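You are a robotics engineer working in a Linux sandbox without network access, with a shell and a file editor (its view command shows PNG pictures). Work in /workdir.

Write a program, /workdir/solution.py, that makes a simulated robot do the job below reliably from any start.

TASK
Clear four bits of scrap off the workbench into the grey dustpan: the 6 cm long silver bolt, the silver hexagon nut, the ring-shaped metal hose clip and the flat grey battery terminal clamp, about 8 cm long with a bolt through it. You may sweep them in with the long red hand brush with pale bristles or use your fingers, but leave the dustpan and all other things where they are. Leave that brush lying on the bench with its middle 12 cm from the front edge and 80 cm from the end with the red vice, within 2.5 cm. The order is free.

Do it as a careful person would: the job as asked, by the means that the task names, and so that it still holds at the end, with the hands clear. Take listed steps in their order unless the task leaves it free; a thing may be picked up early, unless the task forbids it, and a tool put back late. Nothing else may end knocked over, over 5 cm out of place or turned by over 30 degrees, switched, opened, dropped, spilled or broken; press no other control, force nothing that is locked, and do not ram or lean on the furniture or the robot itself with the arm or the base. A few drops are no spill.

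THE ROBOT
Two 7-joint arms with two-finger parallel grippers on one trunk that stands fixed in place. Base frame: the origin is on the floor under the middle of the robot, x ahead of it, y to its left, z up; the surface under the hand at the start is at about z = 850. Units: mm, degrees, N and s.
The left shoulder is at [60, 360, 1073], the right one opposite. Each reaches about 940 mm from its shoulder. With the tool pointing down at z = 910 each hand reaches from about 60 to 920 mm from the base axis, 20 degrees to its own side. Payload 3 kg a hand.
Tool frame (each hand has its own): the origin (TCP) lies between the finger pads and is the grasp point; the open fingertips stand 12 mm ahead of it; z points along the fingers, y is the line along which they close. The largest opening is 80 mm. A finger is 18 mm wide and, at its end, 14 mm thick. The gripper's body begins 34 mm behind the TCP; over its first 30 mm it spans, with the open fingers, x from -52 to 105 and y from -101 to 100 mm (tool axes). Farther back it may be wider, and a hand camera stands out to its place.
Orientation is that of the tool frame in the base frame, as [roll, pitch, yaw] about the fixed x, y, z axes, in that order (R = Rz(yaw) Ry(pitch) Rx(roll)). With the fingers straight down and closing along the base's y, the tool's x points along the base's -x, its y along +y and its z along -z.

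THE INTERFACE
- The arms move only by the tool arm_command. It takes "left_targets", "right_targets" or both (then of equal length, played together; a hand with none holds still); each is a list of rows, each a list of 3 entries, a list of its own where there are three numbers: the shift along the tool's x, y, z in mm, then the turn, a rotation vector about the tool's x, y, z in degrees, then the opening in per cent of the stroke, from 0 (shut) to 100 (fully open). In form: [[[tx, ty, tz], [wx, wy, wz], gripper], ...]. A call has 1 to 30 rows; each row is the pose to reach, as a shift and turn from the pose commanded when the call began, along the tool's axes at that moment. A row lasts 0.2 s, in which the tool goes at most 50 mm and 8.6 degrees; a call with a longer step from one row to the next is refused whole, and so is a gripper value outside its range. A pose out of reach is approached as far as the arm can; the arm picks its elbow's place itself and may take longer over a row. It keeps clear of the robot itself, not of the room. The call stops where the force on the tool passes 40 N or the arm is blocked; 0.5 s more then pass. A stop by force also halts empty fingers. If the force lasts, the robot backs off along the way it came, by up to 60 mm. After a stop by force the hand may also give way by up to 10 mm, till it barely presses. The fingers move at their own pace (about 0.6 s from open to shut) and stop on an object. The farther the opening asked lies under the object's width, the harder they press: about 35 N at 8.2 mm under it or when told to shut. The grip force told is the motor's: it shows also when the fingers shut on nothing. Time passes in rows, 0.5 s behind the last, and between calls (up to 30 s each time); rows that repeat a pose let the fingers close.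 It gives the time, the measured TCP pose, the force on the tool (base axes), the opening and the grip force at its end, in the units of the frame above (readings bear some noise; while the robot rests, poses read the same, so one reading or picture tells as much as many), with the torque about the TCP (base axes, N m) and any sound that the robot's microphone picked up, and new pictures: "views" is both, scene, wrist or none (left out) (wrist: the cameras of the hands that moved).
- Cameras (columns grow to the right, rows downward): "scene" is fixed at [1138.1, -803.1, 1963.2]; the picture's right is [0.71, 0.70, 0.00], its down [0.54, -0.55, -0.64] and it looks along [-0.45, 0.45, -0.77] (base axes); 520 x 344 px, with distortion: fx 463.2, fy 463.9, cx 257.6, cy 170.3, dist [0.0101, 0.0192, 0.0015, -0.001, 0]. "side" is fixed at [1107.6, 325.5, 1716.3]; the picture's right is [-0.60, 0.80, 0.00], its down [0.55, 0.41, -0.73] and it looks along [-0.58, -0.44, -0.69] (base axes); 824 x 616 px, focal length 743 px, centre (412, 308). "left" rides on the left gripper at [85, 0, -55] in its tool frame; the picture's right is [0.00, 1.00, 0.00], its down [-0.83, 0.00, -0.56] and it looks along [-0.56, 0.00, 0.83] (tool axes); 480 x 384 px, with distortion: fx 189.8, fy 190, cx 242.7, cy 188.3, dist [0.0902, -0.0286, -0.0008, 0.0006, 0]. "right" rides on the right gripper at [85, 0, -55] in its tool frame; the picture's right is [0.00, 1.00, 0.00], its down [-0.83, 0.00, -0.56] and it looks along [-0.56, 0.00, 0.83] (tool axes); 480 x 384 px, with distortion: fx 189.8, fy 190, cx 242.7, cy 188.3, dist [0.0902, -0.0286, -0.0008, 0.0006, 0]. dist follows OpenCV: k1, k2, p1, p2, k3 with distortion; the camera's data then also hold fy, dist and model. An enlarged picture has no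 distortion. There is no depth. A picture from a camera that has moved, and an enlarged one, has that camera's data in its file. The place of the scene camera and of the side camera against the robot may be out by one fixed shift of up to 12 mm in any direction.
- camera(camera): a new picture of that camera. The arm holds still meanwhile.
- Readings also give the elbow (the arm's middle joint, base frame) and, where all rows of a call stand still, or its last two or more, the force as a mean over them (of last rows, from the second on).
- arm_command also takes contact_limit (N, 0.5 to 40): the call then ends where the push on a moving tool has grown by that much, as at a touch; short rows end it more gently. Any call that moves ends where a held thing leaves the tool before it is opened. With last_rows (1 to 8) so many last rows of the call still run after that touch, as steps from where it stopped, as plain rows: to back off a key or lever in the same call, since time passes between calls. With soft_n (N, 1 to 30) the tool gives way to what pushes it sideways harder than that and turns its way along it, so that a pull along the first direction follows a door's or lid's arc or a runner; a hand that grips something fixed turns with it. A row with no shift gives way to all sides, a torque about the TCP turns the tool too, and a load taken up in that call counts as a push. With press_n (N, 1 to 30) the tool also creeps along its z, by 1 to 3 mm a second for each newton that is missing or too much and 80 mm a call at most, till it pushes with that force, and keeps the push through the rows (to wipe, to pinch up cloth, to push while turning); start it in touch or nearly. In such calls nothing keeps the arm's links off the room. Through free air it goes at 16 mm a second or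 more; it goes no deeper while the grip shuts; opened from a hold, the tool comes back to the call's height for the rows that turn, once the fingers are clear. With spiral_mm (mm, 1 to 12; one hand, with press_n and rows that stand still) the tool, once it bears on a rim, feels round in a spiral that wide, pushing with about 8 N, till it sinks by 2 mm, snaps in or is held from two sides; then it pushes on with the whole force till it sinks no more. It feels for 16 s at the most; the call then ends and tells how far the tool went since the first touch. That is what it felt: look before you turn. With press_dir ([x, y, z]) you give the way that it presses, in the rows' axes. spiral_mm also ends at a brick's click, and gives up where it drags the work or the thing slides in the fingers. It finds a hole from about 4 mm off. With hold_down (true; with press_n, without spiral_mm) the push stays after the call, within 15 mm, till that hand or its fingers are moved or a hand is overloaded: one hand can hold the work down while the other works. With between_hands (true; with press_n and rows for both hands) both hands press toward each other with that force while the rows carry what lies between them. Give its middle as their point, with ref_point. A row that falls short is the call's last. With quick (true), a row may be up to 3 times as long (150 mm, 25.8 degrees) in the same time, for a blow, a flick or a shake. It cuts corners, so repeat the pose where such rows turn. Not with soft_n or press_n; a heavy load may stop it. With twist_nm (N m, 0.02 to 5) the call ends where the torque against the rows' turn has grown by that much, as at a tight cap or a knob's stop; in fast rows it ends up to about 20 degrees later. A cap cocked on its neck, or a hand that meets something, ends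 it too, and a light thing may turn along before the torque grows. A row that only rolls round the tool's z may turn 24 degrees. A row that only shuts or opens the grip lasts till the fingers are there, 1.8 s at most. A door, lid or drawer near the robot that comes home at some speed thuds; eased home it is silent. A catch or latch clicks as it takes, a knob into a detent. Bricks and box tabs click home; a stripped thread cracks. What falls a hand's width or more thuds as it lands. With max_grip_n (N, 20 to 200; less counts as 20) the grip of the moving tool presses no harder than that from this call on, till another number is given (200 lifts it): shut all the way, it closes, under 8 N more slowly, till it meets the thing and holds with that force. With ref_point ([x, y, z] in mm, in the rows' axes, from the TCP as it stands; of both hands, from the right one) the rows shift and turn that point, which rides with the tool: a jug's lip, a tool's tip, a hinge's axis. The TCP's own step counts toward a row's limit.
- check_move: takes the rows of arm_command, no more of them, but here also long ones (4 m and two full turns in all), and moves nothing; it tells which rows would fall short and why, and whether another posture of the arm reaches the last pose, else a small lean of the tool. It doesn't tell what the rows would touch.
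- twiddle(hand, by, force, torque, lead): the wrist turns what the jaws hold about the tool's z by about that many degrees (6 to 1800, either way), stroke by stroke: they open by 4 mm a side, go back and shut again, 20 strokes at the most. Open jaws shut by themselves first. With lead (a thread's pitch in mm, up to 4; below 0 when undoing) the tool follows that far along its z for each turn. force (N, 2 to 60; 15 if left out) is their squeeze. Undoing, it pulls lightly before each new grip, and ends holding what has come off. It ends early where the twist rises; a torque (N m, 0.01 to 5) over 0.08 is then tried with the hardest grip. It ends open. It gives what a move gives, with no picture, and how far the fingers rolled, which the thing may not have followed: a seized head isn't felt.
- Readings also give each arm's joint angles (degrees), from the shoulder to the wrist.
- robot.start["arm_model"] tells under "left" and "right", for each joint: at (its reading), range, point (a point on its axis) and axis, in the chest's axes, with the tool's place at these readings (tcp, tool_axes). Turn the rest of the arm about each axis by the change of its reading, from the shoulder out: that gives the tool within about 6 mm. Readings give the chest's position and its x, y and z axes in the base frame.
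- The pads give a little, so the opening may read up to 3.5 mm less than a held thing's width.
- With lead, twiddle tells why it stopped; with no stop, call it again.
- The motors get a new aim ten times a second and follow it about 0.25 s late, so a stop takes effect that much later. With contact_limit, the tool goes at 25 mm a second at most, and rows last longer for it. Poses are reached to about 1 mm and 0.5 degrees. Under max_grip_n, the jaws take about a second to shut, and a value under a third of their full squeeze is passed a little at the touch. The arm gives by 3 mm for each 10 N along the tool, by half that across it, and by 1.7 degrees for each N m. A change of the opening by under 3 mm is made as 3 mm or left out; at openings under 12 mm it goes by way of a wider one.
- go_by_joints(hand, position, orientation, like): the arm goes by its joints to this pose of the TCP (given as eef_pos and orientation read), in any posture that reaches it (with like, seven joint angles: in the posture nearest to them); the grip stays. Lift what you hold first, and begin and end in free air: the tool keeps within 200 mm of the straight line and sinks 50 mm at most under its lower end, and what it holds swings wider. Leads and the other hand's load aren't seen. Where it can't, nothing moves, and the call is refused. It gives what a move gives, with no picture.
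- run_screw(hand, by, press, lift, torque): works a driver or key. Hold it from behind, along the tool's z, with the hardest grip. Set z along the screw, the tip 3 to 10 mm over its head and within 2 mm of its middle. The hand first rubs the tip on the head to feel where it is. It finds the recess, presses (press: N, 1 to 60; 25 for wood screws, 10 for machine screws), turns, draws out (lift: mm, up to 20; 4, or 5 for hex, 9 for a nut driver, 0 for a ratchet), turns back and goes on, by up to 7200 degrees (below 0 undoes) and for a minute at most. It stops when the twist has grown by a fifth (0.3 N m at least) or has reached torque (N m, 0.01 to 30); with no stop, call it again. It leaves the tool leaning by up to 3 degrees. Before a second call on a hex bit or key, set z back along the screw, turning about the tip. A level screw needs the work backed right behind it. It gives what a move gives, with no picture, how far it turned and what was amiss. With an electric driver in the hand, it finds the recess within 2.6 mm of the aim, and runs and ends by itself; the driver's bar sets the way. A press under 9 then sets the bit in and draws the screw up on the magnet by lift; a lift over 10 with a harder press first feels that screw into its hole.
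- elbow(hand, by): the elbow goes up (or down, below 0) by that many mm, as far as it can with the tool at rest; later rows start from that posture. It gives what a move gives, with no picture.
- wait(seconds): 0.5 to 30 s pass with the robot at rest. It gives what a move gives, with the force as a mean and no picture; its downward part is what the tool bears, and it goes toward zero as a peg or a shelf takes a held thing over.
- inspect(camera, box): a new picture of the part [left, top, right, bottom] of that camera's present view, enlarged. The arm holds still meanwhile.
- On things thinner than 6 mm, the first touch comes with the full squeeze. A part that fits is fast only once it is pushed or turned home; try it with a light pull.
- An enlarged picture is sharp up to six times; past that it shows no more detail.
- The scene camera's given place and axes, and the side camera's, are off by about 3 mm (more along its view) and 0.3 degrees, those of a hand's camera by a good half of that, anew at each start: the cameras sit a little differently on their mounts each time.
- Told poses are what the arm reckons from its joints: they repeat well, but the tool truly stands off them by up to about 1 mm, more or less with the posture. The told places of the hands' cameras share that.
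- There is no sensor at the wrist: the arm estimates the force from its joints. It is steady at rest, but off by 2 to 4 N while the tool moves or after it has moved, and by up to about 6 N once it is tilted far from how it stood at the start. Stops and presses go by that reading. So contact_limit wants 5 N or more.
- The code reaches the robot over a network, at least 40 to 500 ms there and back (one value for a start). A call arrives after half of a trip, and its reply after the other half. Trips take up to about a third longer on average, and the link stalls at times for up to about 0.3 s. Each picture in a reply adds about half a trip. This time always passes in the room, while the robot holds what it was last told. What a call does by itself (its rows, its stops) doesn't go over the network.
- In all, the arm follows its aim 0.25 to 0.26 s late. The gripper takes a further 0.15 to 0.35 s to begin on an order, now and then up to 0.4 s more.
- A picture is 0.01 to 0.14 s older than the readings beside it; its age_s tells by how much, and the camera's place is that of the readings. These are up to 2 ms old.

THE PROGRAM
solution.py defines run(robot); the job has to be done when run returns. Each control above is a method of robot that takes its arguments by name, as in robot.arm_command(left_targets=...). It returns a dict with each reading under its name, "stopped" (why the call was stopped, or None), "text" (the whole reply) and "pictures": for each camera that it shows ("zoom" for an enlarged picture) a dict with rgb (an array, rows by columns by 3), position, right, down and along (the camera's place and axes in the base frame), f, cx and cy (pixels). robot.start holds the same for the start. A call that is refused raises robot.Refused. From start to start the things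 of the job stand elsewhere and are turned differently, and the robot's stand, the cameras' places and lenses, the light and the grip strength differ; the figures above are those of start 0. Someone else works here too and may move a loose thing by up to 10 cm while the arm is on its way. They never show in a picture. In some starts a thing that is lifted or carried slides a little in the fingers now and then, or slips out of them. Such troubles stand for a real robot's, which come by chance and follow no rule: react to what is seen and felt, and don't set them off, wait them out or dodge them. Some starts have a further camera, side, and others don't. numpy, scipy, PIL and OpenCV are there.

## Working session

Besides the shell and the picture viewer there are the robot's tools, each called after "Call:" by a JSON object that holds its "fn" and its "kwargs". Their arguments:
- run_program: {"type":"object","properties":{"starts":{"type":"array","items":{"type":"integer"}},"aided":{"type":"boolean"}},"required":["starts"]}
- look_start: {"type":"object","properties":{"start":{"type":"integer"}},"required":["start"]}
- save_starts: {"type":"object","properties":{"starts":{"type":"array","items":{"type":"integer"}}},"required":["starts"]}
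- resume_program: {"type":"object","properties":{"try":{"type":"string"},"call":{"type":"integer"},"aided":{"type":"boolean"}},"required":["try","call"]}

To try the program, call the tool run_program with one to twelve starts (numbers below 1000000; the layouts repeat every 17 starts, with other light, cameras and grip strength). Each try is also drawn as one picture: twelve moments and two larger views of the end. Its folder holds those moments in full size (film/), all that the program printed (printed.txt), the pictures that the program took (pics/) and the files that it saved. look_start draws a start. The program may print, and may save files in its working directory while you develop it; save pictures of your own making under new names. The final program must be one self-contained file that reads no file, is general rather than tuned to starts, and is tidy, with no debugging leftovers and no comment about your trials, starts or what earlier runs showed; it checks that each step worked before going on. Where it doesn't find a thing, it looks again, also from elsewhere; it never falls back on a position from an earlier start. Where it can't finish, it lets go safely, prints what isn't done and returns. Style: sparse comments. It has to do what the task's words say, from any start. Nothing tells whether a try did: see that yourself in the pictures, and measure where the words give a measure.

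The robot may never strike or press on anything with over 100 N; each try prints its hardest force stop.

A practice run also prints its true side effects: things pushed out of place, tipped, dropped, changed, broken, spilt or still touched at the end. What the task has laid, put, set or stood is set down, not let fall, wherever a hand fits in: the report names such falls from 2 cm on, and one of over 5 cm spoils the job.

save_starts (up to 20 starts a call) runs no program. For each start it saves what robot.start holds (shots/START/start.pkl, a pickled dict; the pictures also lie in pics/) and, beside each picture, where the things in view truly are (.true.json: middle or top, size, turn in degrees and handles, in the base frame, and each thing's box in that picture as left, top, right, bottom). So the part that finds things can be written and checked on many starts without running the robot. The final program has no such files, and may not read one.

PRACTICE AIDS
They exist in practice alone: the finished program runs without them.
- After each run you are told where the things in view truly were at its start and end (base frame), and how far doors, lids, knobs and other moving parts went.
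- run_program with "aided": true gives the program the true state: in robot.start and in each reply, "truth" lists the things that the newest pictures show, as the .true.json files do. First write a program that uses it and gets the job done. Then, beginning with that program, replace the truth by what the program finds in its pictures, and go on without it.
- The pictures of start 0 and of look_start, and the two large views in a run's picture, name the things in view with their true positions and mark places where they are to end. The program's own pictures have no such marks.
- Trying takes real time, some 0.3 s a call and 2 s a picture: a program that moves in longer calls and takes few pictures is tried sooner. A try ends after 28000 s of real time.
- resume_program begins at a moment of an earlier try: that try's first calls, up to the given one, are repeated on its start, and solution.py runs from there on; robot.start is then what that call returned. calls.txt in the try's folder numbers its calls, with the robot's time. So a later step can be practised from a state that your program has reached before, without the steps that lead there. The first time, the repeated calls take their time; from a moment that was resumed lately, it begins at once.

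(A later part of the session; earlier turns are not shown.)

```bash
cd /workdir && sed -n 1,470p solution.py
```

```text
"""Put four bits of scrap into the dustpan and lay the hand brush at its place.

Units are mm and degrees in the base frame. A pose is [x, y, z, yaw, pitch];
with yaw and pitch 0 the fingers point down and the hand camera is on the robot's side.
"""
from dataclasses import dataclass, replace
from functools import cache
from itertools import combinations, product

import cv2
import numpy as np
from scipy import fft, ndimage, optimize
from scipy.spatial.transform import Rotation

BENCH = 850.0
STRIP = 290  # depth of the clear blue strip along the bench's front
MATS = 3.0  # thickness of the mats and card behind the strip
PAN_FLOOR = 3.5
BRUSH_FROM_FRONT, BRUSH_FROM_END = 120, 800


def wrap(angle):
    return (angle + 180) % 360 - 180


def turn(angle):
    c, s = np.cos(np.radians(angle)), np.sin(np.radians(angle))
    return np.array([[c, -s], [s, c]])


def distance(a, b):
    return np.hypot(a[0] - b[0], a[1] - b[1])


# Shapes

def line(*corners, z, step=1.0):
    """Outline points [x, y, outward normal, foot, top] along a counter-clockwise chain of corners."""
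    points = []
    for a, b in zip(np.array(corners[:-1], float), np.array(corners[1:], float)):
        count = max(1, round(distance(a, b) / step))
        normal = np.degrees(np.arctan2(*(b - a)[::-1])) - 90
        points += [[*(a + (b - a) * (k + 0.5) / count), normal, *np.broadcast_to(z, 2)] for k in range(count)]
    return points


def arc(x, y, radius, first=0, last=360, *, z, step=1.0):
    return [[*([x, y] + turn(a) @ [radius, 0]), a, *np.broadcast_to(z, 2)]
            for a in np.arange(first, last, np.degrees(step / radius))]


def both_sides(points):
    return points + [[x, -y, -normal, foot, top] for x, y, normal, foot, top in points]


@dataclass
class Hold:
    """A way to grip a thing, in its own frame."""
    point: tuple
    direction: float
    width: float
    cost: float = 0
    skews: tuple = (0,)  # the closing fingers turn the thing straight
    heights: tuple = (1.5,)  # of the fingertips over its foot
    lean: float = 0  # of the hand, toward the thing's +x


@dataclass(eq=False)
class Shape:
    name: str
    outline: list  # parts that must all show
    blocks: list  # the room it takes: x from, x to, y from, y to, height
    holds: list
    sure: tuple  # the least score that counts as a sighting, on the bench and on the pan's grey
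    res: float
    yaws: range
    crests: tuple = ()  # where a fingertip can bear on it: x, y, height
    sides: tuple = (1,)
    thread: float = 0
    red: bool = False
    toppled: 'Shape' = None  # its other way of resting


NUT = Shape(
    'nut',
    [line(*[turn(a) @ [9.7, 0] for a in range(0, 361, 60)], z=8), arc(0, 0, 4.25, z=8, step=0.7)],
    [(-9, 9, -9, 9, 8)],
    [Hold((0, 0), a, 17, skews=(0, -20, 20)) for a in (30, 90, 150)],
    sure=(0.74, 0.66), res=0.5, yaws=range(0, 60, 10), crests=((0, 0, 8), (4, 0, 8), (-2, 3.5, 8), (-2, -3.5, 8)))
NUT.toppled = replace(
    NUT,
    outline=[line(turn(a) @ corner, turn(a) @ end, z=17, step=0.7)
             for corner, end in (((-4.2, -3.7), (4.2, -3.7)), ((4.8, -3), (4.8, 3))) for a in (0, 180)],
    blocks=[(-10, 10, -4, 4, 17)], holds=[Hold((0, 0), 90, 9, skews=(0, -20, 20), heights=(3, 7))],
    sure=(0.79, 0.79), yaws=range(0, 180, 10), crests=((0, 0, 17),))
CLIP = Shape(
    'hose clip',
    [arc(0, 0, 20.5, z=10), line((-8, -21), (-8, -28), (8, -28), (8.5, -26.5), (14.5, -26.5), (14.5, -22), z=10)],
    [(-21, 21, -14, 14, 10), (-15, 15, -28, 21, 12)],
    [Hold((0, 0), a, 41, abs(a) / 30, heights=(1.5, 4)) for a in range(-30, 31, 15)]
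    + [Hold((0, -4), 90, 49, 3)]
    + [Hold(turn(a) @ [19.5, 0], a, 3, 7, heights=(1.5, 5.5)) for a in range(-30, 211, 15)],
    sure=(0.6, 0.48), res=0.5, yaws=range(0, 360, 8), sides=(1, -1))
BOLT = Shape(
    'bolt',
    [line((-19, -4.4), (27, -4.4), z=7), line((27, 4.4), (-19, 4.4), z=7), line((28.5, -3), (28.5, 3), z=7),
     line((-29, 6), (-29, -6), z=13) + both_sides(line((-22.5, 5), (-22.5, 8), z=13))],
    [(-29, -22, -10, 10, 18), (-22, 29, -5, 5, 13)],
    [Hold((x, 0), 90, 9, cost, skews=(0, -20, 20, -35, 35)) for x, cost in ((-6, 0), (8, 2))]
    + [Hold((0, 0), 0, 57, 4)],
    sure=(0.4, 0.23), res=1.0, yaws=range(0, 360, 5), crests=((-8, 0, 12), (5, 0, 11), (18, 0, 10)), thread=1.5)
RING, ARM = (0, 12.5), (7.5, 12.5)
CLAMP = Shape(
    'battery terminal clamp',
    [arc(-1.5, -1, 6.8, z=12.5),
     arc(-1.5, -1, 12.3, -140, -15, z=RING) + arc(-1.5, -1, 12.3, 45, 115, z=RING),
     line((12, -2.8), (35, -6.4), z=ARM) + arc(35.5, -2, 4.4, -98, 82, z=ARM) + line((36, 2.4), (10, 6.4), z=ARM),
     line((-8, 9.2), (-34, 13), z=ARM) + arc(-34.5, 8.6, 4.4, 82, 262, z=ARM)
     + line((-22.5, -8), (-22.5, -21), (-15, -21), (-15, -10), z=7.5)],
    [(-40, 12, -14, 14, 13), (12, 40, -8, 7, 13), (-24, -14, -22, -14, 13)],
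    [Hold((24, -2), 82, 12, skews=(0, -25, 25), heights=(2.5, 6), lean=15),
     Hold((-1, -1), 82, 25, 2, heights=(2.5, 6))],
    sure=(0.5, 0.45), res=0.8, yaws=range(0, 360, 4), crests=((-1, -1, 12.5),), sides=(1, -1))
PAN = Shape(
    'dustpan',
    [line((171, -119), (171, 119), z=1, step=4), line((125, -112), (125, 112), z=1, step=4),
     both_sides(line((-42, 0), (-42, 120), (10, 121), z=48, step=4) + line((35, 121), (65, 121), z=36, step=4)
                + line((125, 121), (170, 121), z=1, step=4)),
     both_sides(line((-50, 12.5), (-160, 12.5), z=55, step=4) + arc(-159, 0, 12, 90, 180, z=55, step=4))],
    [(-44, -32, -124, 124, 50), (-172, -38, -14, 14, 64), (119, 135, -120, 120, 7)]
    + [(x, end, y - 4, y + 4, min(50, 52 - x / 3))
       for x, end in zip((-40, 15, 25, 35, 50, 80, 120), (15, 25, 35, 50, 80, 120, 160)) for y in (-120, 120)],
    [], sure=(0.53, 0.53), res=2.0, yaws=range(0, 360, 3))
HEAD = (142, 0), (142, 12), (95, 17.5), (-19, 17.5), (-19, 11)
HANDLE = (-23, 10.5), (-134, 11.5), (-142, 4), (-142, 0)
BRUSH = Shape(
    'brush',
    [both_sides(line(*HEAD, z=58, step=3)), both_sides(line(*HANDLE, z=68, step=3))],
    [(-20, 142, -19, 19, 65), (-16, 142, -26, 26, 25), (-142, 8, -12, 12, 78)],
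    [Hold((x, 0), 90, 36, abs(x - 40) / 20, heights=(37, 45, 51)) for x in (30, 40, 60)],
    sure=(0.52, 0.52), res=2.0, yaws=range(0, 360, 2), red=True)
BRUSH.toppled = replace(
    BRUSH,
    outline=[both_sides(line(*HEAD, z=10, step=3)), both_sides(line(*HANDLE, z=12, step=3))],
    blocks=[(-20, 142, -26, 26, 72), (-142, -20, -12, 12, 26)],
    holds=[Hold((x, 0), 90, 22, abs(x - 40) / 20, heights=(34, 42)) for x in (20, 40, 60)])
SCRAP = NUT, CLIP, BOLT, CLAMP


@dataclass
class Thing:
    shape: Shape
    xy: np.ndarray
    yaw: float
    base: float = BENCH
    side: int = 1  # -1 when it lies upside down
    score: float = 0

    def frame(self):
        return turn(self.yaw) * [1, self.side]

    def to_base(self, points):
        return np.asarray(points) @ self.frame().T + self.xy

    def to_own(self, points):
        return (points - self.xy) @ self.frame()


# Seeing

def project(pic, points):
    rays = points - pic['position']
    depth = np.maximum(rays @ pic['along'], 1)
    x, y = (np.clip(rays @ pic[axis] / depth, -1.6, 1.6) for axis in ('right', 'down'))
    k1, k2, p1, p2, k3 = pic.get('dist', np.zeros(5))
    r2 = x * x + y * y
    k = 1 + r2 * (k1 + r2 * (k2 + r2 * k3))
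    x, y = x * k + 2 * p1 * x * y + p2 * (r2 + 2 * x * x), y * k + p1 * (r2 + 2 * y * y) + 2 * p2 * x * y
    return pic['cx'] + pic['f'] * x, pic['cy'] + pic.get('fy', pic['f']) * y


def blur(image, sigma):
    if np.iscomplexobj(image):
        return blur(image.real, sigma) + 1j * blur(image.imag, sigma)
    return cv2.GaussianBlur(np.ascontiguousarray(image), (0, 0), sigma)


def grid(corner, size, res):
    return corner + res * np.moveaxis(np.indices(size), 0, -1)


def top_view(pic, points, z, res):
    """The picture's colours at a grid of points on the plane at z, and which of them it covers."""
    points = np.dstack([points, np.full(points.shape[:2], z)])
    u, v = project(pic, points)
    pixels = res * pic['f'] / np.linalg.norm(pic['position'] - points.mean((0, 1)))
    rgb = blur(pic['rgb'].astype('f4'), 0.45 * pixels)
    view = cv2.remap(rgb, u.astype('f4'), v.astype('f4'), cv2.INTER_CUBIC, borderMode=cv2.BORDER_REPLICATE)
    return view.clip(0, 255), (u > 2) & (v > 2) & (u < rgb.shape[1] - 3) & (v < rgb.shape[0] - 3)


def paint_edge(pic, xs, ys, axis, sign):
    """Where the bench's blue paint begins (sign 1) or ends (sign -1) along an axis, or None."""
    corner = np.array([xs[0], ys[0]])
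    view, seen = top_view(pic, grid(corner, (int(np.ptp(xs)), int(np.ptp(ys))), 1.0), BENCH, 1.0)
    blue = sign * np.median((view[..., 2] - view[..., 0]) / (view[..., 2] + view[..., 0] + 20), 1 - axis)
    covered = ndimage.minimum_filter1d(seen.mean(1 - axis), 25, mode='constant') > 0.8
    step = 30 * ndimage.gaussian_filter1d(blue, 12, order=1) * covered
    if step.max() < 0.08:
        return None
    near = np.abs(np.arange(len(step)) - step.argmax()) < 10
    return corner[axis] + np.where(near, ndimage.gaussian_filter1d(blue, 2, order=1), -1).argmax()


def tall_points(pics, centre, half, res=1.5):
    """Points on whatever stands well above the bench, from the heights at which the pictures agree."""
    eye, levels = pics[0]['position'], BENCH + np.arange(0, 100, 3)
    rays = (grid(centre - half, [int(2 * half / res)] * 2, res) - eye[:2]) / (eye[2] - BENCH)
    agreement = []
    for z in levels:
        details = []
        for pic in pics:
            view, seen = top_view(pic, eye[:2] + rays * (eye[2] - z), z, res)
            detail = np.log(view + 20) - blur(np.log(view + 20), 2)
            details.append(detail * (seen / np.sqrt(blur((detail ** 2).sum(-1), 2) + 1e-3))[..., None])
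        agreement.append(np.min([blur((a * b).sum(-1), 2) for a, b in combinations(details, 2)], 0))
    z = levels[np.argmax(agreement, 0)]
    smooth = ndimage.morphological_gradient(z, 3) < 10
    patches, _ = ndimage.label(smooth & (np.max(agreement, 0) > 0.6) & (z > BENCH + 22))
    large = (patches > 0) & (np.bincount(patches.ravel())[patches] > 70)
    return np.dstack([eye[:2] + rays * (eye[2] - z[..., None]), z])[large]


def edge_field(view, seen, red):
    """Crisp edges as complex numbers: twice the normal's angle, and a strength that levels off at 1."""
    if red:
        detail = 255 * np.clip((view[..., 0] - view[..., 1:].max(-1)) / (view[..., 0] + 20), 0, 0.45)
    else:
        light = 130 * np.log(view + 30)
        detail = blur(light, 0.6) - 0.7 * blur(light, 3.0)
    gx, gy = (np.atleast_3d(cv2.Sobel(detail, cv2.CV_32F, *order)) / 8 for order in ((0, 1), (1, 0)))
    edges = blur(((gx + 1j * gy) ** 2).mean(-1), 0.7)
    noise = 30 if red else 8 * np.percentile(np.abs(edges[seen]), 25) + 5
    return blur(edges / (np.abs(edges) + noise) * seen, 1.0).astype('c8')


def thread_score(pic, thing):
    """How clearly the shank shows a thread of the shape's pitch, from 0 to 1."""
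    view, _ = top_view(pic, thing.to_base(grid([-19, -3], (184, 25), 0.25)), thing.base + 8, 0.25)
    light = np.log(view[..., 0].T + 30)
    power = (np.abs(np.fft.rfft((light - light.mean(1, keepdims=True)) * np.hanning(184), 1024)) ** 2).mean(0)
    off = np.abs(np.fft.rfftfreq(1024, 0.25) * thing.shape.thread - 1)
    peak = power[off < 0.1].max()
    return peak / (peak + 5 * np.median(power[off < 0.45]) + 1e-6)


class Matcher:
    """Fits a shape's outline to the edges in a rectangle of the bench."""

    def __init__(self, pic, shape, centre, half, base):
        self.pic, self.shape, self.centre, self.base = pic, shape, np.array(centre, float), base
        self.edges = np.vstack(shape.outline)
        self.part = np.repeat(np.arange(len(shape.outline)), [len(part) for part in shape.outline])
        self.count = np.bincount(self.part)
        self.share = np.sqrt(self.count) / np.sqrt(self.count).sum()
        self.rim = int(np.hypot(*self.edges[:, :2].T).max() / shape.res) + 4
        self.size = [fft.next_fast_len(2 * int(h / shape.res + self.rim)) for h in half]
        self.corner = self.centre - shape.res * np.array(self.size) / 2
        self.fields = {}
        for z in np.unique(self.edges[:, 3:]):
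            view, seen = top_view(pic, grid(self.corner, self.size, shape.res), base + z, shape.res)
            self.fields[z] = edge_field(view, seen, shape.red) if seen.any() else np.zeros(self.size, 'c8')

    def placed(self, thing):
        """The outline's offsets in cells, its doubled normals and the heights at which the camera sees it."""
        normal = np.exp(1j * np.radians(thing.side * self.edges[:, 2] + thing.yaw))
        facing = (normal * complex(*(self.pic['position'][:2] - thing.xy)).conjugate()).real > 0
        return (self.edges[:, :2] @ thing.frame().T / self.shape.res, normal ** 2,
                np.where(facing, self.edges[:, 3], self.edges[:, 4]))

    def part_scores(self, thing):
        offsets, normals, level = self.placed(thing)
        cells = offsets + (thing.xy - self.corner) / self.shape.res
        found = np.zeros(len(cells), complex)
        for z, field in self.fields.items():
            found[level == z] = ndimage.map_coordinates(field, cells[level == z].T, order=1)
        return np.bincount(self.part, (found * normals.conj()).real) / self.count

    def candidates(self, side):
        spectra = {z: fft.fft2(field) for z, field in self.fields.items()}
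        weights = (self.share / self.count)[self.part]
        best, best_yaw = np.full(self.size, -1, 'f4'), np.zeros(self.size)
        for yaw in self.shape.yaws:
            offsets, normals, level = self.placed(Thing(self.shape, self.centre, yaw, side=side))
            total = 0
            for z, spectrum in spectra.items():
                template = np.zeros(self.size, 'c8')
                np.add.at(template, tuple(offsets[level == z].round().astype(int).T), (weights * normals)[level == z])
                total = total + spectrum * fft.fft2(template).conj()
            score = fft.ifft2(total).real
            best_yaw[score > best] = yaw
            best = np.maximum(best, score)
        inner = np.s_[self.rim:-self.rim, self.rim:-self.rim]
        peaks = np.argwhere((best == ndimage.maximum_filter(best, 15))[inner]) + self.rim
        return [Thing(self.shape, self.corner + self.shape.res * cell, best_yaw[tuple(cell)], self.base, side)
                for cell in peaks[np.argsort(-best[tuple(peaks.T)])[:5]]]

    def refine(self, thing):
        def moved(by):
            return replace(thing, xy=thing.xy + by[:2], yaw=wrap(thing.yaw + by[2]))

        simplex = np.vstack([np.zeros(3), np.diag([self.shape.res, self.shape.res, self.shape.yaws.step / 2])])
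        fit = moved(optimize.minimize(
            lambda by: -self.part_scores(moved(by)) @ self.share, simplex[0], method='Nelder-Mead',
            options=dict(initial_simplex=simplex, xatol=0.1, fatol=0.002)).x)
        fit.score = np.exp(np.log(np.maximum(self.part_scores(fit), 0.02)).mean())
        if self.shape.thread:
            fit.score *= thread_score(self.pic, fit)
        return fit

    def best(self):
        fits = [self.refine(thing) for side in self.shape.sides for thing in self.candidates(side)]
        return max(fits, key=lambda fit: fit.score, default=Thing(self.shape, self.centre, 0))


# Planning

SHOULDER = {'left': np.array([60.0, 360, 1073]), 'right': np.array([60.0, -360, 1073])}
PARK = {'left': np.array([430.0, 480, 1180, 0, 0]), 'right': np.array([430.0, -560, 1180, 0, 0])}
CAMERA = np.array([85, 0, -55])
CLUTTER = (STRIP + 8, 44), (STRIP + 65, 88)  # unmeasured things behind the strip: from how far back, how tall
HOVER = BENCH + 115  # the fingertips clear everything near the strip
GRAZE = -3  # the least clearance worth a try by feel; the blocks are a little too large


def tool_axes(pose):
    (cy, cp), (sy, sp) = np.cos(np.radians(pose[3:])), np.sin(np.radians(pose[3:]))
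    return np.array([[-cy * cp, -sy, -cy * sp], [-sy * cp, cy, -sy * sp], [sp, 0, -cp]])


def carried(points, pose):
    return points @ tool_axes(pose).T + pose[:3]


def raised(pose, z):
    return np.r_[pose[:2], max(pose[2], z), pose[3:]]


def hand_for(xy):
    return 'left' if xy[1] > 0 else 'right'


def reaches(hand, pose):
    along = tool_axes(pose)[:, 2]
    wrist = pose[:3] - 207 * along - SHOULDER[hand]
    depth = wrist @ along
    return abs(pose[3]) <= 110 and np.hypot(np.linalg.norm(wrist - depth * along) - 88, depth) < 700


def station(hand, spot, height):
    """A pose from which the hand's camera looks down on the spot, as steeply as the arm's reach allows."""
    back = (SHOULDER[hand][:2] - spot) / distance(SHOULDER[hand], spot)
    for away in range(0, 400, 25):
        x, y = spot + away * back
        pose = np.array([0, 0, 0, 0, max(15 - np.degrees(np.arctan2(spot[0] - x, height)), -15)])
        pose[:3] = [x, y, BENCH + height] - tool_axes(pose) @ CAMERA
        if reaches(hand, pose):
            return pose
    return None


@cache
def lattice(xs, ys, z, step=8):
    return np.array([[x, y, z] for x, y in product(*[np.linspace(a, b, int((b - a) / step) + 2) for a, b in (xs, ys)])])


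BODY = np.vstack([lattice((-20, 20), (-88, 88), -33), lattice((-24, 24), (-102, 102), -44),
                  lattice((-52, -28), (-17, 17), -39), lattice((72, 108), (-14, 14), -45),
                  lattice((-45, 45), (-45, 45), -105, 15)])


def hand_points(opening):
    """Points in the tool frame on the hand's underside and on the ground that its fingers close over."""
    finger = np.vstack([lattice((-9, 9), (-opening / 2, 14), 12, 5), lattice((-10, 10), (14, 18), -6),
                        lattice((-11, 11), (18, 26), -24)])
    finger[:, 1] += opening / 2
    return np.vstack([BODY, finger, finger * [1, -1, 1]])


def footprint(thing):
    points = np.vstack([lattice(block[:2], block[2:4], thing.base) for block in thing.shape.blocks])
    points[:, :2] = thing.to_base(points[:, :2])
    return points


def columns(points, size=7):
    """Blocks that stand on a grid and reach up to the points."""
    tops = {tuple(point[:2] // size * size): point[2] - BENCH for point in points[points[:, 2].argsort()]}
    return [(x, x + size, y, y + size, top) for (x, y), top in tops.items()]


class Obstacles:
    """The blocks of things, and further ones in the base frame."""

    def __init__(self, things, clutter):
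        groups = [(thing.xy, thing.frame(), thing.base, thing.shape.blocks) for thing in things]
        self.centres, self.frames, self.halves, self.tops = map(np.array, zip(*[
            (xy + frame @ [x0 + x1, y0 + y1] / 2, frame, [(x1 - x0) / 2, (y1 - y0) / 2], base + top)
            for xy, frame, base, blocks in groups + [(0, np.eye(2), BENCH, clutter)]
            for x0, x1, y0, y1, top in blocks]))

    def gaps(self, points):
        """How far each point lies beside and above each block."""
        own = (points[:, :2] - self.centres[:, None]) @ self.frames
        beyond = np.abs(own) - self.halves[:, None]
        return np.maximum(beyond[..., 0], beyond[..., 1]), points[:, 2] - self.tops[:, None]

    def clearance(self, points):
        return np.maximum(*self.gaps(points)).min()


def cheapness(way):
    return way[0]


def crowding(clearance, wanted):
    return 0.2 * max(0, wanted - clearance) + 3 * np.clip(4 - clearance, 0, 10)


def discouraged(pose, failed):
    return sum(4 * max(0, 1 - np.linalg.norm(pose - other) / 40) for other in failed)


@dataclass
class Grasp:
    hand: str
    hold: Hold
    flip: float
    pitch: float
    height: float
    skew: float
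    room: float = 0  # left round the open hand

    @property
    def opening(self):
        return min(80, self.hold.width * 1.15 + 19 + abs(self.skew) / 2)

    @property
    def release(self):
        return self.hold.width + 14

    def pose(self, thing, skew=0):
        yaw = wrap(thing.yaw + thing.side * self.hold.direction - 90 + self.flip + skew)
        pose = np.array([0, 0, 0, yaw, self.pitch], float)
        axes = tool_axes(pose)
        # A leaning finger grips with its lower corner.
        pose[:2] = thing.to_base(self.hold.point) - (axes @ [-self.pitch / 6, 0, 9])[:2]
        pose[2] = thing.base + self.height + np.abs(axes[2]) @ [9, 0, 12]
        return pose


def grasps(hand, thing, obstacles, failed):
    """Every way for the hand to take the thing, with its cost."""
    for hold in thing.shape.holds:
        for way in product((0, 180), (0, -15, 15, 30), hold.heights, hold.skews):
            grasp = Grasp(hand, hold, *way)
            pose = grasp.pose(thing, grasp.skew)
            if not (reaches(hand, pose) and reaches(hand, raised(pose, HOVER))):
                continue
            lean = np.degrees(-tool_axes(pose)[:2, 2]) @ thing.frame() - [hold.lean, 0]
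```

```bash
cd /workdir && sed -n 470,940p solution.py
```

```text
            lean = np.degrees(-tool_axes(pose)[:2, 2]) @ thing.frame() - [hold.lean, 0]
            cost = hold.cost + np.hypot(*lean) / 8 + abs(grasp.skew) / 8 + (grasp.height - hold.heights[0]) / 2
            grasp.room = obstacles.clearance(carried(hand_points(grasp.opening), pose))
            cost += abs(pose[3]) / 100 + crowding(grasp.room, 14)
            yield cost + discouraged(pose, failed), grasp


def places(grasp, thing, targets, obstacles):
    """Every target at which the grasp can set the thing down, with its cost."""
    hand = hand_points(grasp.release)
    start = grasp.pose(thing)
    for cost, target in targets:
        pose = grasp.pose(target)
        if reaches(grasp.hand, pose) and reaches(grasp.hand, raised(pose, HOVER)):
            cost += crowding(obstacles.clearance(carried(hand, pose)), 12) + abs(pose[3] - start[3]) / 120
            yield cost, target


def presses(hand, thing, shift, obstacles, failed):
    """Every pose in which the shut fingertips can bear on the thing and draw it by the shift, with its cost."""
    steps = np.linspace(0, [*shift, 0], int(np.hypot(*shift) / 15) + 2)
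    asides = (0, 0), (0, -7), (0, 7), (-4, 0), (4, 0)
    for (*crest, top), yaw, aside in product(thing.shape.crests, range(-105, 106, 15), asides):
        pose = np.r_[thing.to_base(crest) + turn(yaw) @ aside, thing.base + top + 12, yaw, 0]
        points = carried(hand_points(0), pose)
        # Only the fingers' sloping backs may graze, never their tips.
        tips = points[points[:, 2] < pose[2] - 11]
        if (reaches(hand, raised(pose, HOVER)) and reaches(hand, pose + [*shift, 0, 0, 0])
                and obstacles.clearance(points) > GRAZE and obstacles.clearance(tips) > 1):
            room = min(obstacles.clearance(points + step) for step in steps)
            if room > GRAZE:
                yield crowding(room, 10) + np.hypot(*aside) / 2 + discouraged(pose, failed), pose


def route(hand, start, goal, points, margin, obstacles, front):
    """Poses that carry the points low over the bench, away from its edge and over what is in the way."""
    # What is near at either end is climbed over only if the way would come nearer still.
    first, last = (obstacles.gaps(carried(points, pose))[0] - 1 for pose in (start, goal))
    berth = np.minimum(first, last.clip(9, 20))

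    def lift_needed(pose):
        beside, above = obstacles.gaps(carried(points, pose))
        return np.max(margin - above[beside < berth], initial=margin)

    def through(*vias):
        corners = np.array([start[:2], *vias, goal[:2]])
        reached = np.r_[0, np.cumsum(np.hypot(*np.diff(corners, axis=0).T) + 1e-6)]
        length = reached[-1]
        along = np.linspace(0, length, int(max(length / 20, abs(goal[3] - start[3]) / 6)) + 2)
        poses = start + np.outer(np.interp(along, [min(60, length / 3), length], [0, 1]), goal - start)
        poses[:, :2] = np.transpose([np.interp(along, reached, c) for c in corners.T])
        if not all(reaches(hand, raised(pose, HOVER - 40)) and reaches(hand, pose) for pose in poses):
            return 1e6 + length, poses + [0, 0, 80, 0, 0]
        lift = (np.array([lift_needed(pose) for pose in poses]) - np.abs(along - along[:, None])).max(1)
        poses[:, 2] += lift
        brink = np.maximum(front + 90 - poses[:, 0], 0)
        return length * np.mean(1 + (lift - margin + brink) / 12) + 10 * lift.max(), poses

    ys = np.linspace(min(start[1], goal[1]) - 140, max(start[1], goal[1]) + 140, 9)
    ways = [through()] + [through((front + x, y)) for x in (90, 160, 230, 290) for y in ys]
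    return min(ways, key=cheapness)[1]


# Moving

class Arms:
    def __init__(self, robot):
        self.robot, self.state = robot, robot.start
        self.opening = {'left': 80, 'right': 80}

    def pose(self, hand):
        axes = Rotation.from_euler('xyz', self.state[hand + '_orientation'], degrees=True).as_matrix()
        yaw, pitch, _ = Rotation.from_matrix(axes * [-1, 1, -1]).as_euler('ZYX', degrees=True)
        return np.r_[self.state[hand + '_eef_pos'], yaw, pitch]

    def width(self, hand):
        return self.state[hand + '_width']

    def holds(self, hand):
        return self.opening[hand] == 0 and self.width(hand) > 0.6

    def move(self, hand, *stops, step=40, **options):
        """Goes through the poses in straight lines and tells whether the hand arrived."""
        path = [self.pose(hand)]
        for stop in stops:
            change = stop - path[-1]
            count = int(max(np.linalg.norm(change[:3]) / step, np.linalg.norm(change[3:]) / 7)) + 1
            path += list(np.linspace(path[-1], stop, count + 1)[1:])
        for first in range(1, len(path), 24):
            chunk = path[first:first + 24]
            here = self.state[hand + '_eef_pos']
            back = Rotation.from_euler('xyz', self.state[hand + '_orientation'], degrees=True).inv()
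            rows = [[back.apply(pose[:3] - here).tolist(),
                     (back * Rotation.from_matrix(tool_axes(pose))).as_rotvec(degrees=True).tolist(),
                     self.opening[hand] / 0.8] for pose in chunk]
            self.state = self.robot.arm_command(**{hand + '_targets': rows}, **options)
            if self.state['stopped'] or np.linalg.norm(self.pose(hand) - chunk[-1]) > 6:
                return False
        return True

    def grip(self, hand, opening):
        self.opening[hand] = opening
        rows = [[[0, 0, 0], [0, 0, 0], opening / 0.8]] * 3
        self.state = self.robot.arm_command(**{hand + '_targets': rows}, max_grip_n=60)

    def lower(self, hand, pose):
        """Goes down to the pose by feel and tells how far above it the hand stopped."""
        self.move(hand, pose, step=5, contact_limit=8)
        return self.pose(hand)[2] - pose[2]

    def draw(self, hand, pose, shift):
        """Bears on the thing under the pose and moves by the shift, as long as the fingertips stay on its top."""
        self.lower(hand, pose - [0, 0, 4, 0, 0])
        count = round(np.hypot(*shift) / 12)
        for _ in range(count):
            here = self.pose(hand)
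            if not (-2.5 < here[2] - pose[2] < 6 and self.move(
                    hand, here + [*shift / count, 0, 0, 0], step=2.5, press_n=6, contact_limit=15)):
                return

    def rise(self, hand):
        return self.move(hand, raised(self.pose(hand), HOVER), step=25)

    def travel(self, hand, pose, opening=80):
        """Takes the empty hand to a pose over the bench, with the other hand out of its way."""
        other = 'left' if hand == 'right' else 'right'
        for side, goal, gap in (other, PARK[other], 80), (hand, pose, opening):
            if np.linalg.norm(self.pose(side) - goal) > 3 or self.opening[side] != gap:
                if self.pose(side)[2] < HOVER - 5 and not self.rise(side):
                    return False
                self.opening[side] = gap
                if not self.move(side, raised(self.pose(side), HOVER + 50), raised(goal, HOVER + 50), goal):
                    return False
        return True

    def picture(self, hand):
        return self.robot.camera(camera=hand)['pictures'][hand]

    def zoom(self, hand, centre, half):
        """An enlarged picture of a rectangle of the bench."""
        corners = np.array([[*(centre + np.multiply(half, signs)), BENCH + 8] for signs in product((-1, 1), repeat=2)])
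        pose = self.pose(hand)
        axes = tool_axes(pose)
        pic = dict(self.robot.start['pictures'][hand], position=carried(CAMERA, pose),
                   right=axes[:, 1], down=axes @ [-0.83, 0, -0.56], along=axes @ [-0.56, 0, 0.83])
        u, v = project(pic, corners)
        height, width = pic['rgb'].shape[:2]
        box = np.clip([u.min(), v.min(), u.max() + 1, v.max() + 1],
                      [0, 0, 40, 40], [width - 40, height - 40, width, height])
        return self.robot.inspect(camera=hand, box=box.astype(int).tolist())['pictures']['zoom']


# The job

ORDER = {CLAMP: 0, BOLT: 10, CLIP: 12, NUT: 16, BRUSH: 36}  # big scrap first, unless something is in its way
TRIES = 9  # for each thing


@dataclass
class Plan:
    cost: float
    shape: Shape
    thing: Thing
    grasp: Grasp
    target: Thing
    obstacles: Obstacles


class Job:
    def __init__(self, robot):
        self.arms = Arms(robot)
        self.front = self.brush_goal = None
        self.things = {}  # where each shape was last seen or held
        self.missing = {PAN, BRUSH, *SCRAP}
        self.failed = []  # poses at which a grasp did not work or a slide was tried
        self.tries = dict.fromkeys(ORDER, 0)

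    def measure_bench(self):
        """Finds the front edge and the left end, where the vice stands."""
        for x, y in (490, 620), (420, 700), (560, 540):
            self.arms.travel('left', station('left', np.array([x, y]), 410))
            pic = self.arms.picture('left')
            front = paint_edge(pic, (x - 210, x + 130), (y - 170, y + 30), 0, 1)
            end = front and paint_edge(pic, (front + STRIP - 90, front + STRIP - 10), (y, y + 530), 1, -1)
            if end:
                self.front = front
                self.brush_goal = np.array([front + BRUSH_FROM_FRONT, end - BRUSH_FROM_END])
                return True
        return False

    def over_pan(self, points, xs=(-40, 150), half_width=120):
        if PAN not in self.things:
            return False
        x, y = self.things[PAN].to_own(points).T
        return bool(np.all((xs[0] < x) & (x < xs[1]) & (np.abs(y) < half_width)))

    def behind_strip(self, xy):
        return xy[0] > self.front + STRIP + 10

    def surface(self, shape, xy):
        if shape in (PAN, BRUSH, BRUSH.toppled):
            return BENCH
        return BENCH + (PAN_FLOOR if self.over_pan(xy) else MATS * self.behind_strip(xy))

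    def in_place(self, thing, slack=0):
        if thing.shape in (BRUSH, BRUSH.toppled):
            return distance(thing.xy, self.brush_goal) < 10 + slack
        return (self.over_pan(thing.xy, (-32 - slack, 102 + slack), 100 + slack)
                and self.over_pan(footprint(thing)[:, :2], (-60, 118 + slack), 140))

    def match(self, pic, posture, spot, half):
        """The best fit in the picture, with a score of 1 or more for a sighting."""
        fit = Matcher(pic, posture, spot, half, self.surface(posture, spot)).best()
        fit.base = self.surface(posture, fit.xy)
        fit.score /= posture.sure[self.over_pan(fit.xy, (-40, 112))]
        return fit

    def look(self, spot, half, shapes, height, toppled, enough):
        """Looks down on a rectangle of the bench, notes the shapes seen there and gives their best fits."""
        hand = hand_for(spot)
        pose = station(hand, spot, height)
        if pose is None:
            return []
        self.arms.travel(hand, pose)
        pic = self.arms.zoom(hand, spot, np.add(half, 35)) if shapes[0] in SCRAP else self.arms.picture(hand)
        fits = []
        for shape in shapes:
            postures = [shape, shape.toppled] if toppled and shape.toppled else [shape]
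            fit = max((self.match(pic, posture, spot, half) for posture in postures), key=lambda fit: fit.score)
            if fit.score >= enough:
                self.things[shape] = fit
                self.missing.discard(shape)
            fits.append(fit)
        return fits

    def spots(self, near, half, shifted):
        """The middles of rectangles that cover the bench within reach, the nearest first."""
        xs = np.arange(self.front + half[0] * (not shifted), self.front + 440, 2 * half[0])
        ys = [y for y in half[1] * np.arange(shifted - 11, 11, 2) if abs(y) < 760]
        return sorted(map(np.array, product(xs, ys)),
                      key=lambda xy: (distance(xy, near) // 220, hand_for(xy) != hand_for(near), distance(xy, near)))

    def find(self, *wanted):
        """Looks where the things were last, then ever farther off, and all over again from other places."""
        self.missing.update(wanted)
        last = {shape: self.things[shape].xy for shape in wanted if shape in self.things}
        near = next(iter(last.values()), (self.front + STRIP / 2, 0))
        small = wanted[0] in SCRAP
        half, height = ((60, 80), 340) if small else ((150, 250), 390)
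        views = [([shape], xy, height, self.things[shape].shape is shape.toppled) for shape, xy in last.items()]
        views += [(wanted, xy, height - 50 * again, again) for again in (0, 1) for xy in self.spots(near, half, again)]
        for expected, spot, height, toppled in views:
            shapes = [shape for shape in expected if shape in self.missing]
            if shapes and not small:
                self.look(spot, half, shapes, height, toppled=True, enough=1)
            elif shapes:
                shapes += [shape for shape in SCRAP if shape not in self.missing
                           and (np.abs(self.things[shape].xy - spot) < half).all()]
                for shape, fit in zip(shapes, self.look(spot, half, shapes, height, toppled, enough=1.25)):
                    # A doubtful sighting is settled from closer by.
                    if shape in self.missing and fit.score > 0.82:
                        self.look(fit.xy, (25, 25), [shape], 250, toppled, enough=min(1, 2.1 - fit.score))
        return self.missing.isdisjoint(wanted)

    def clutter(self, xy, measure):
        """Blocks for the things behind the strip; round a spot among them they are measured from three pictures."""
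        if xy[0] < self.front + STRIP - 30:
            return [(self.front + back, 2000, -2000, 2000, top) for back, top in CLUTTER]
        blocks = [(self.front + back, 2000, *ys, top)
                  for back, top in CLUTTER for ys in ((-2000, xy[1] - 115), (xy[1] + 115, 2000))]
        hand = hand_for(xy)
        pose = station(hand, xy, 300)
        if measure and pose is not None:
            pics = []
            for aside in (0, 0), (-50, 30), (-50, -30):
                self.arms.travel(hand, pose + [*aside, 0, 0, 0])
                pics.append(self.arms.zoom(hand, xy, (150, 150)))
            blocks += [block for block in columns(tall_points(pics, xy, 150)) if self.behind_strip(block)]
        return blocks

    def laid(self, thing, xy, yaw):
        return replace(thing, xy=xy, yaw=yaw, base=self.surface(thing.shape, xy))

    def brush_targets(self, brush, obstacles):
        for yaw, off in product((-90, 90), (0, -15, 15, -30, 30)):
            target = self.laid(brush, self.brush_goal, yaw + off)
            room = obstacles.clearance(footprint(target))
            yield abs(off) / 10 + abs(wrap(target.yaw - brush.yaw)) / 30 + crowding(room, 20), target

    def pan_targets(self, thing, obstacles):
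        pan = self.things[PAN]
        for x, y, yaw in product((10, 30, 48, 64, 80), range(-80, 81, 16), range(0, 360, 15)):
            target = self.laid(thing, pan.to_base([x, y]), pan.yaw + yaw)
            points = footprint(target)
            if self.over_pan(points[:, :2], (-25, 104), 97):
                # Filling the pan from its sides leaves room for the rest.
                aside = np.abs(pan.to_own(points[:, :2])[:, 1]).min()
                yield 4 - aside / 15 + crowding(obstacles.clearance(points) - 4, 12), target

    def handover_targets(self, thing, obstacles):
        """Free spots nearer to the pan, from which the other hand can go on."""
        pan = self.things[PAN]
        for x, y in product((100, 180), range(-500, 501, 50)):
            target = self.laid(thing, np.array([self.front + x, y]), thing.yaw)
            left = distance(target.xy, pan.xy)
            if 220 < left < distance(thing.xy, pan.xy) - 60:
                yield 12 + left / 60 + crowding(obstacles.clearance(footprint(target)) - 40, 30), target

    def plan(self, shape, clutter):
        """The cheapest way to take a thing to its place, or on the way there."""
        thing = self.things[shape]
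        obstacles = Obstacles([other for other in self.things.values() if other is not thing], clutter)
        targets = list((self.brush_targets if shape is BRUSH else self.pan_targets)(thing, obstacles))
        plans = []
        for hand in SHOULDER:
            if shape in SCRAP and hand != hand_for(self.things[PAN].xy):
                spare = list(self.handover_targets(thing, obstacles))
            else:
                spare = []
            for cost, grasp in sorted(grasps(hand, thing, obstacles, self.failed), key=cheapness)[:3]:
                cost += distance(SHOULDER[hand], thing.xy) / 200
                plans += [Plan(cost + more, shape, thing, grasp, target, obstacles)
                          for more, target in places(grasp, thing, targets + spare, obstacles)]
        return min(plans, key=lambda plan: plan.cost, default=None)

    def shifts(self, hand, thing, obstacles):
        """Straight ways to where a cramped thing is in place or can be gripped, with their costs."""
        for angle, length in product(range(0, 360, 30), (30, 70, 130, 180)):
            shift = turn(self.things[PAN].yaw + angle) @ [length, 0]
            target = self.laid(thing, thing.xy + shift, thing.yaw)
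            points = footprint(target)
            room = obstacles.clearance(points)
            safe = self.front + 45 < target.xy[0] and (shift[0] < 3 or points[:, 0].max() < self.front + STRIP + 5)
            if safe and room > 1 and self.over_pan(target.xy) == self.over_pan(thing.xy):
                costs = [0] if self.in_place(target) else [cost for cost, _ in grasps(hand, target, obstacles, [])]
                yield min(costs, default=99) + crowding(room, 15) + length / 30, shift

    def slide(self, shape, obstacles):
        """Draws a thing clear of a wall or a neighbour under the fingertips; tells whether there was a way to."""
        arms, thing = self.arms, self.things[shape]
        hand = hand_for(thing.xy)
        for _, shift in sorted(self.shifts(hand, thing, obstacles), key=cheapness)[:8]:
            _, pose = min(presses(hand, thing, shift, obstacles, self.failed), key=cheapness, default=(0, None))
            if pose is not None:
                self.failed.append(pose)
                if arms.travel(hand, raised(pose, HOVER), 0):
                    arms.draw(hand, pose, shift)
                    self.things[shape] = replace(thing, xy=thing.xy + (arms.pose(hand) - pose)[:2])
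                arms.rise(hand)
                return True
        return False

    def pick(self, thing, grasp):
        arms, hand = self.arms, grasp.hand
        pose = grasp.pose(thing, grasp.skew)
        if arms.travel(hand, raised(pose, HOVER), grasp.opening) and arms.lower(hand, pose) < 4:
            arms.grip(hand, 0)
            if arms.holds(hand) and abs(arms.width(hand) - grasp.hold.width) < 5:
                return True
            arms.grip(hand, grasp.opening)
        self.failed.append(pose)
        return False

    def carry(self, plan, target):
        """Takes the held thing to the target and stands it there; tells whether that worked."""
        arms, grasp, hand = self.arms, plan.grasp, plan.grasp.hand
        start, goal, now = grasp.pose(plan.thing), grasp.pose(target), arms.pose(hand)
        load = (footprint(plan.thing) - start[:3]) @ tool_axes(start)
        margin = 8 if plan.shape is BRUSH else 10 + np.hypot(*load[:, :2].T).max() / 5
        points = np.vstack([load, hand_points(grasp.hold.width)])
        poses = route(hand, np.r_[now[:2], start[2], now[3:]], goal, points, margin, plan.obstacles, self.front)
        if not (arms.move(hand, raised(poses[0], now[2]), step=10) and arms.move(hand, *poses[1:], step=35)):
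            return False
        if arms.lower(hand, goal) > 3 and arms.holds(hand):
            # What has slid in the fingers touches early and may have been dragged askew.
            arms.move(hand, arms.pose(hand) + [0, 0, 8, 0, 0], step=4)
            return arms.lower(hand, goal) < 15
        return True

    def shift(self, plan):
        """One try at taking a thing to its target; afterwards it is expected where the fingers last had it."""
        arms, grasp, hand = self.arms, plan.grasp, plan.grasp.hand
        if self.pick(plan.thing, grasp):
            for target in plan.target, plan.thing:
                if self.carry(plan, target) or not arms.holds(hand):
                    break
            pose = grasp.pose(target)
            self.things[plan.shape] = replace(target, xy=target.xy + (arms.pose(hand) - pose)[:2])
            self.let_go(hand, pose[2], grasp.release)
        arms.rise(hand)

    def let_go(self, hand, z, opening):
        arms = self.arms
        if arms.holds(hand):
            if arms.pose(hand)[2] > z + 15:
                arms.lower(hand, np.r_[arms.pose(hand)[:2], z, arms.pose(hand)[3:]])
            arms.grip(hand, opening)

    def to_do(self, shape):
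        return self.missing.isdisjoint((shape, PAN)) and not self.in_place(self.things[shape])

    def waiting(self):
        return [shape for shape in ORDER if self.to_do(shape) and self.tries[shape] < TRIES]

    def step(self):
        """Moves the next thing and checks where it ended; tells whether there was any to move."""
        plans = [self.plan(shape, self.clutter(self.things[shape].xy, measure=False)) for shape in self.waiting()]
        first = min(filter(None, plans), key=lambda plan: plan.cost + ORDER[plan.shape], default=None)
        if first is None:
            return False
        shape, clutter = first.shape, self.clutter(first.thing.xy, measure=True)
        self.tries[shape] += 1
        if self.find(shape) and self.to_do(shape) and distance(self.things[shape].xy, first.thing.xy) < 20:
            plan = self.plan(shape, clutter)
            if plan:
                slid = plan.grasp.room < 1 and shape.crests and self.slide(shape, plan.obstacles)
                if not slid and plan.grasp.room > GRAZE:
                    self.shift(plan)
                pan = self.things[PAN]
                if shape in SCRAP and self.find(PAN) and distance(pan.xy, self.things[PAN].xy) > 5:
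                    self.tries[shape] += 2  # what keeps nudging the pan is given up sooner
                self.find(shape)
        return True

    def survey(self):
        self.find(PAN, BRUSH)
        self.find(*SCRAP)

    def work(self):
        if not self.measure_bench():
            return
        self.survey()
        while self.step():
            if not self.waiting():
                self.survey()

    def finish(self):
        for hand in PARK:
            self.let_go(hand, BENCH + 13, 80)
        self.arms.travel('left', PARK['left'])

    def undone(self):
        if self.front is None:
            return ["the bench's edges were not found, so nothing was moved"]
        notes = [f'the {shape.name} was not found' for shape in (PAN, BRUSH, *SCRAP) if shape in self.missing]
        return notes + [f'the {shape.name} is not ' + ('at its place' if shape is BRUSH else 'in the dustpan')
                        for shape in (*SCRAP, BRUSH)
                        if shape not in self.missing and not self.in_place(self.things[shape], slack=14)]


def run(robot):
    job = Job(robot)
    for part in job.work, job.finish:
        try:
            part()
        except robot.Refused as refusal:
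            print('A move was refused:', refusal)
    undone = job.undone()
    if undone:
        print('Not done:', '; '.join(undone))
    else:
        print('Done: the scrap is in the dustpan and the brush is at its place.')
```

View /workdir/runs/019_start1004/film.png

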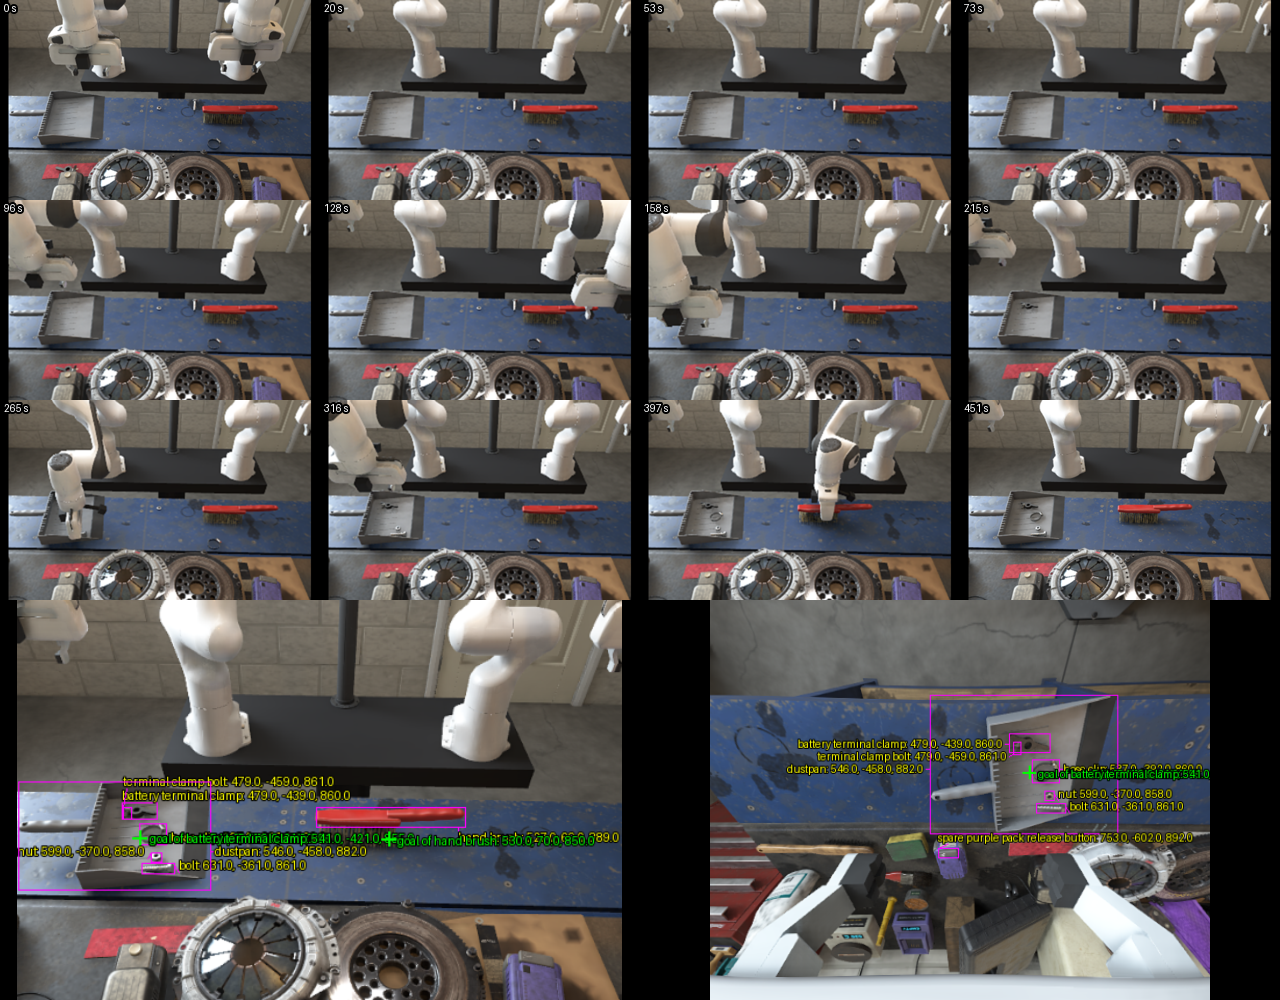

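```bash
cd /workdir && head -c 2500 runs/019_start1004/calls.txt; for d in runs/019_start*; do echo "$d $(wc -l < $d/calls.txt) $(tail -1 $d/calls.txt | cut -c1-80)"; done
```

```text
1 3.0 s arm_command
2 6.7 s arm_command
3 7.0 s camera
4 9.3 s arm_command
5 12.7 s arm_command
6 13.0 s camera
7 20.4 s arm_command
8 23.4 s arm_command
9 23.6 s camera
10 28.6 s arm_command
11 32.6 s arm_command
12 32.9 s inspect
13 37.0 s arm_command
14 37.2 s inspect
15 41.2 s arm_command
16 41.5 s inspect
17 44.1 s arm_command
18 44.4 s inspect
19 48.4 s arm_command
20 48.6 s inspect
21 53.4 s arm_command
22 57.1 s arm_command
23 57.4 s inspect
24 61.9 s arm_command
25 62.2 s inspect
26 67.3 s arm_command
27 67.6 s inspect
28 73.0 s arm_command
29 76.4 s arm_command
30 76.7 s inspect
31 79.9 s arm_command
32 80.2 s inspect
33 83.9 s arm_command
34 84.2 s inspect
35 87.7 s arm_command
36 88.0 s inspect
37 91.4 s arm_command
38 91.7 s inspect
39 95.5 s arm_command
40 95.8 s inspect
41 99.2 s arm_command
42 99.4 s inspect
43 103.9 s arm_command
44 104.2 s inspect
45 109.3 s arm_command
46 112.4 s arm_command
47 112.7 s inspect
48 115.9 s arm_command
49 116.2 s inspect
50 120.0 s arm_command
51 120.3 s inspect
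52 123.8 s arm_command
53 124.1 s inspect
54 127.6 s arm_command
55 127.9 s inspect
56 131.6 s arm_command
57 131.9 s inspect
58 135.2 s arm_command
59 135.5 s inspect
60 139.2 s arm_command
61 139.5 s inspect
62 144.0 s arm_command
63 147.2 s arm_command
64 147.5 s inspect
65 158.1 s arm_command
66 158.3 s inspect
67 160.1 s arm_command
68 160.4 s inspect
69 162.1 s arm_command
70 162.4 s inspect
71 165.2 s arm_command
72 165.5 s inspect
73 177.7 s arm_command
74 182.5 s arm_command
75 184.3 s arm_command
76 192.2 s arm_command
77 197.8 s arm_command
78 203.4 s arm_command
79 205.4 s arm_command
80 207.5 s arm_command
81 209.3 s arm_command
82 210.9 s arm_command
83 214.5 s arm_command
84 214.8 s camera
85 218.9 s arm_command
86 219.2 s inspect
87 222.6 s arm_command
88 222.9 s inspect
89 235.6 s arm_command
90 239.1 s arm_command
91 239.4 s inspect
92 245.3 s arm_command
93 250.6 s arm_command
94 255.7 s arm_command
95 257.7 s arm_command
96 259.7 s arm_command
97 265.3 s arm_command
98 266.0 s arm_command
99 267.6 s arm_command
100 271.4 s arm_command
101 271.7 s camera
102 276.2 s arm_command
103 276.5 s inspect
104 284.4 s arm_command
105 284.7 s inspect
106 286.7 s arm_command
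107 287.0 s inspect
108 291.8 s arm_command
109 296.8 s arm_command
110 298.6 s arm_command
111 300.4 s arm_command
112 304.6 s arm_command
113 306.4 s arm_command
114 308.2 s arm_command
115 309.8 s arm_command
116 312.2 s arm_command
117 312.5 s camera
118 316.4 s arm_runs/019_start1003 169 169 393.4 s arm_command
runs/019_start1004 175 175 451.3 s arm_command
runs/019_start1005 153 153 443.1 s arm_command
runs/019_start1006 144 144 344.8 s arm_command
runs/019_start1007 188 188 495.9 s arm_command
runs/019_start1008 169 169 394.1 s arm_command
runs/019_start1009 142 142 412.5 s arm_command
runs/019_start1010 142 142 366.7 s arm_command
runs/019_start1011 149 149 463.5 s arm_command
runs/019_start1012 199 199 519.5 s arm_command
```

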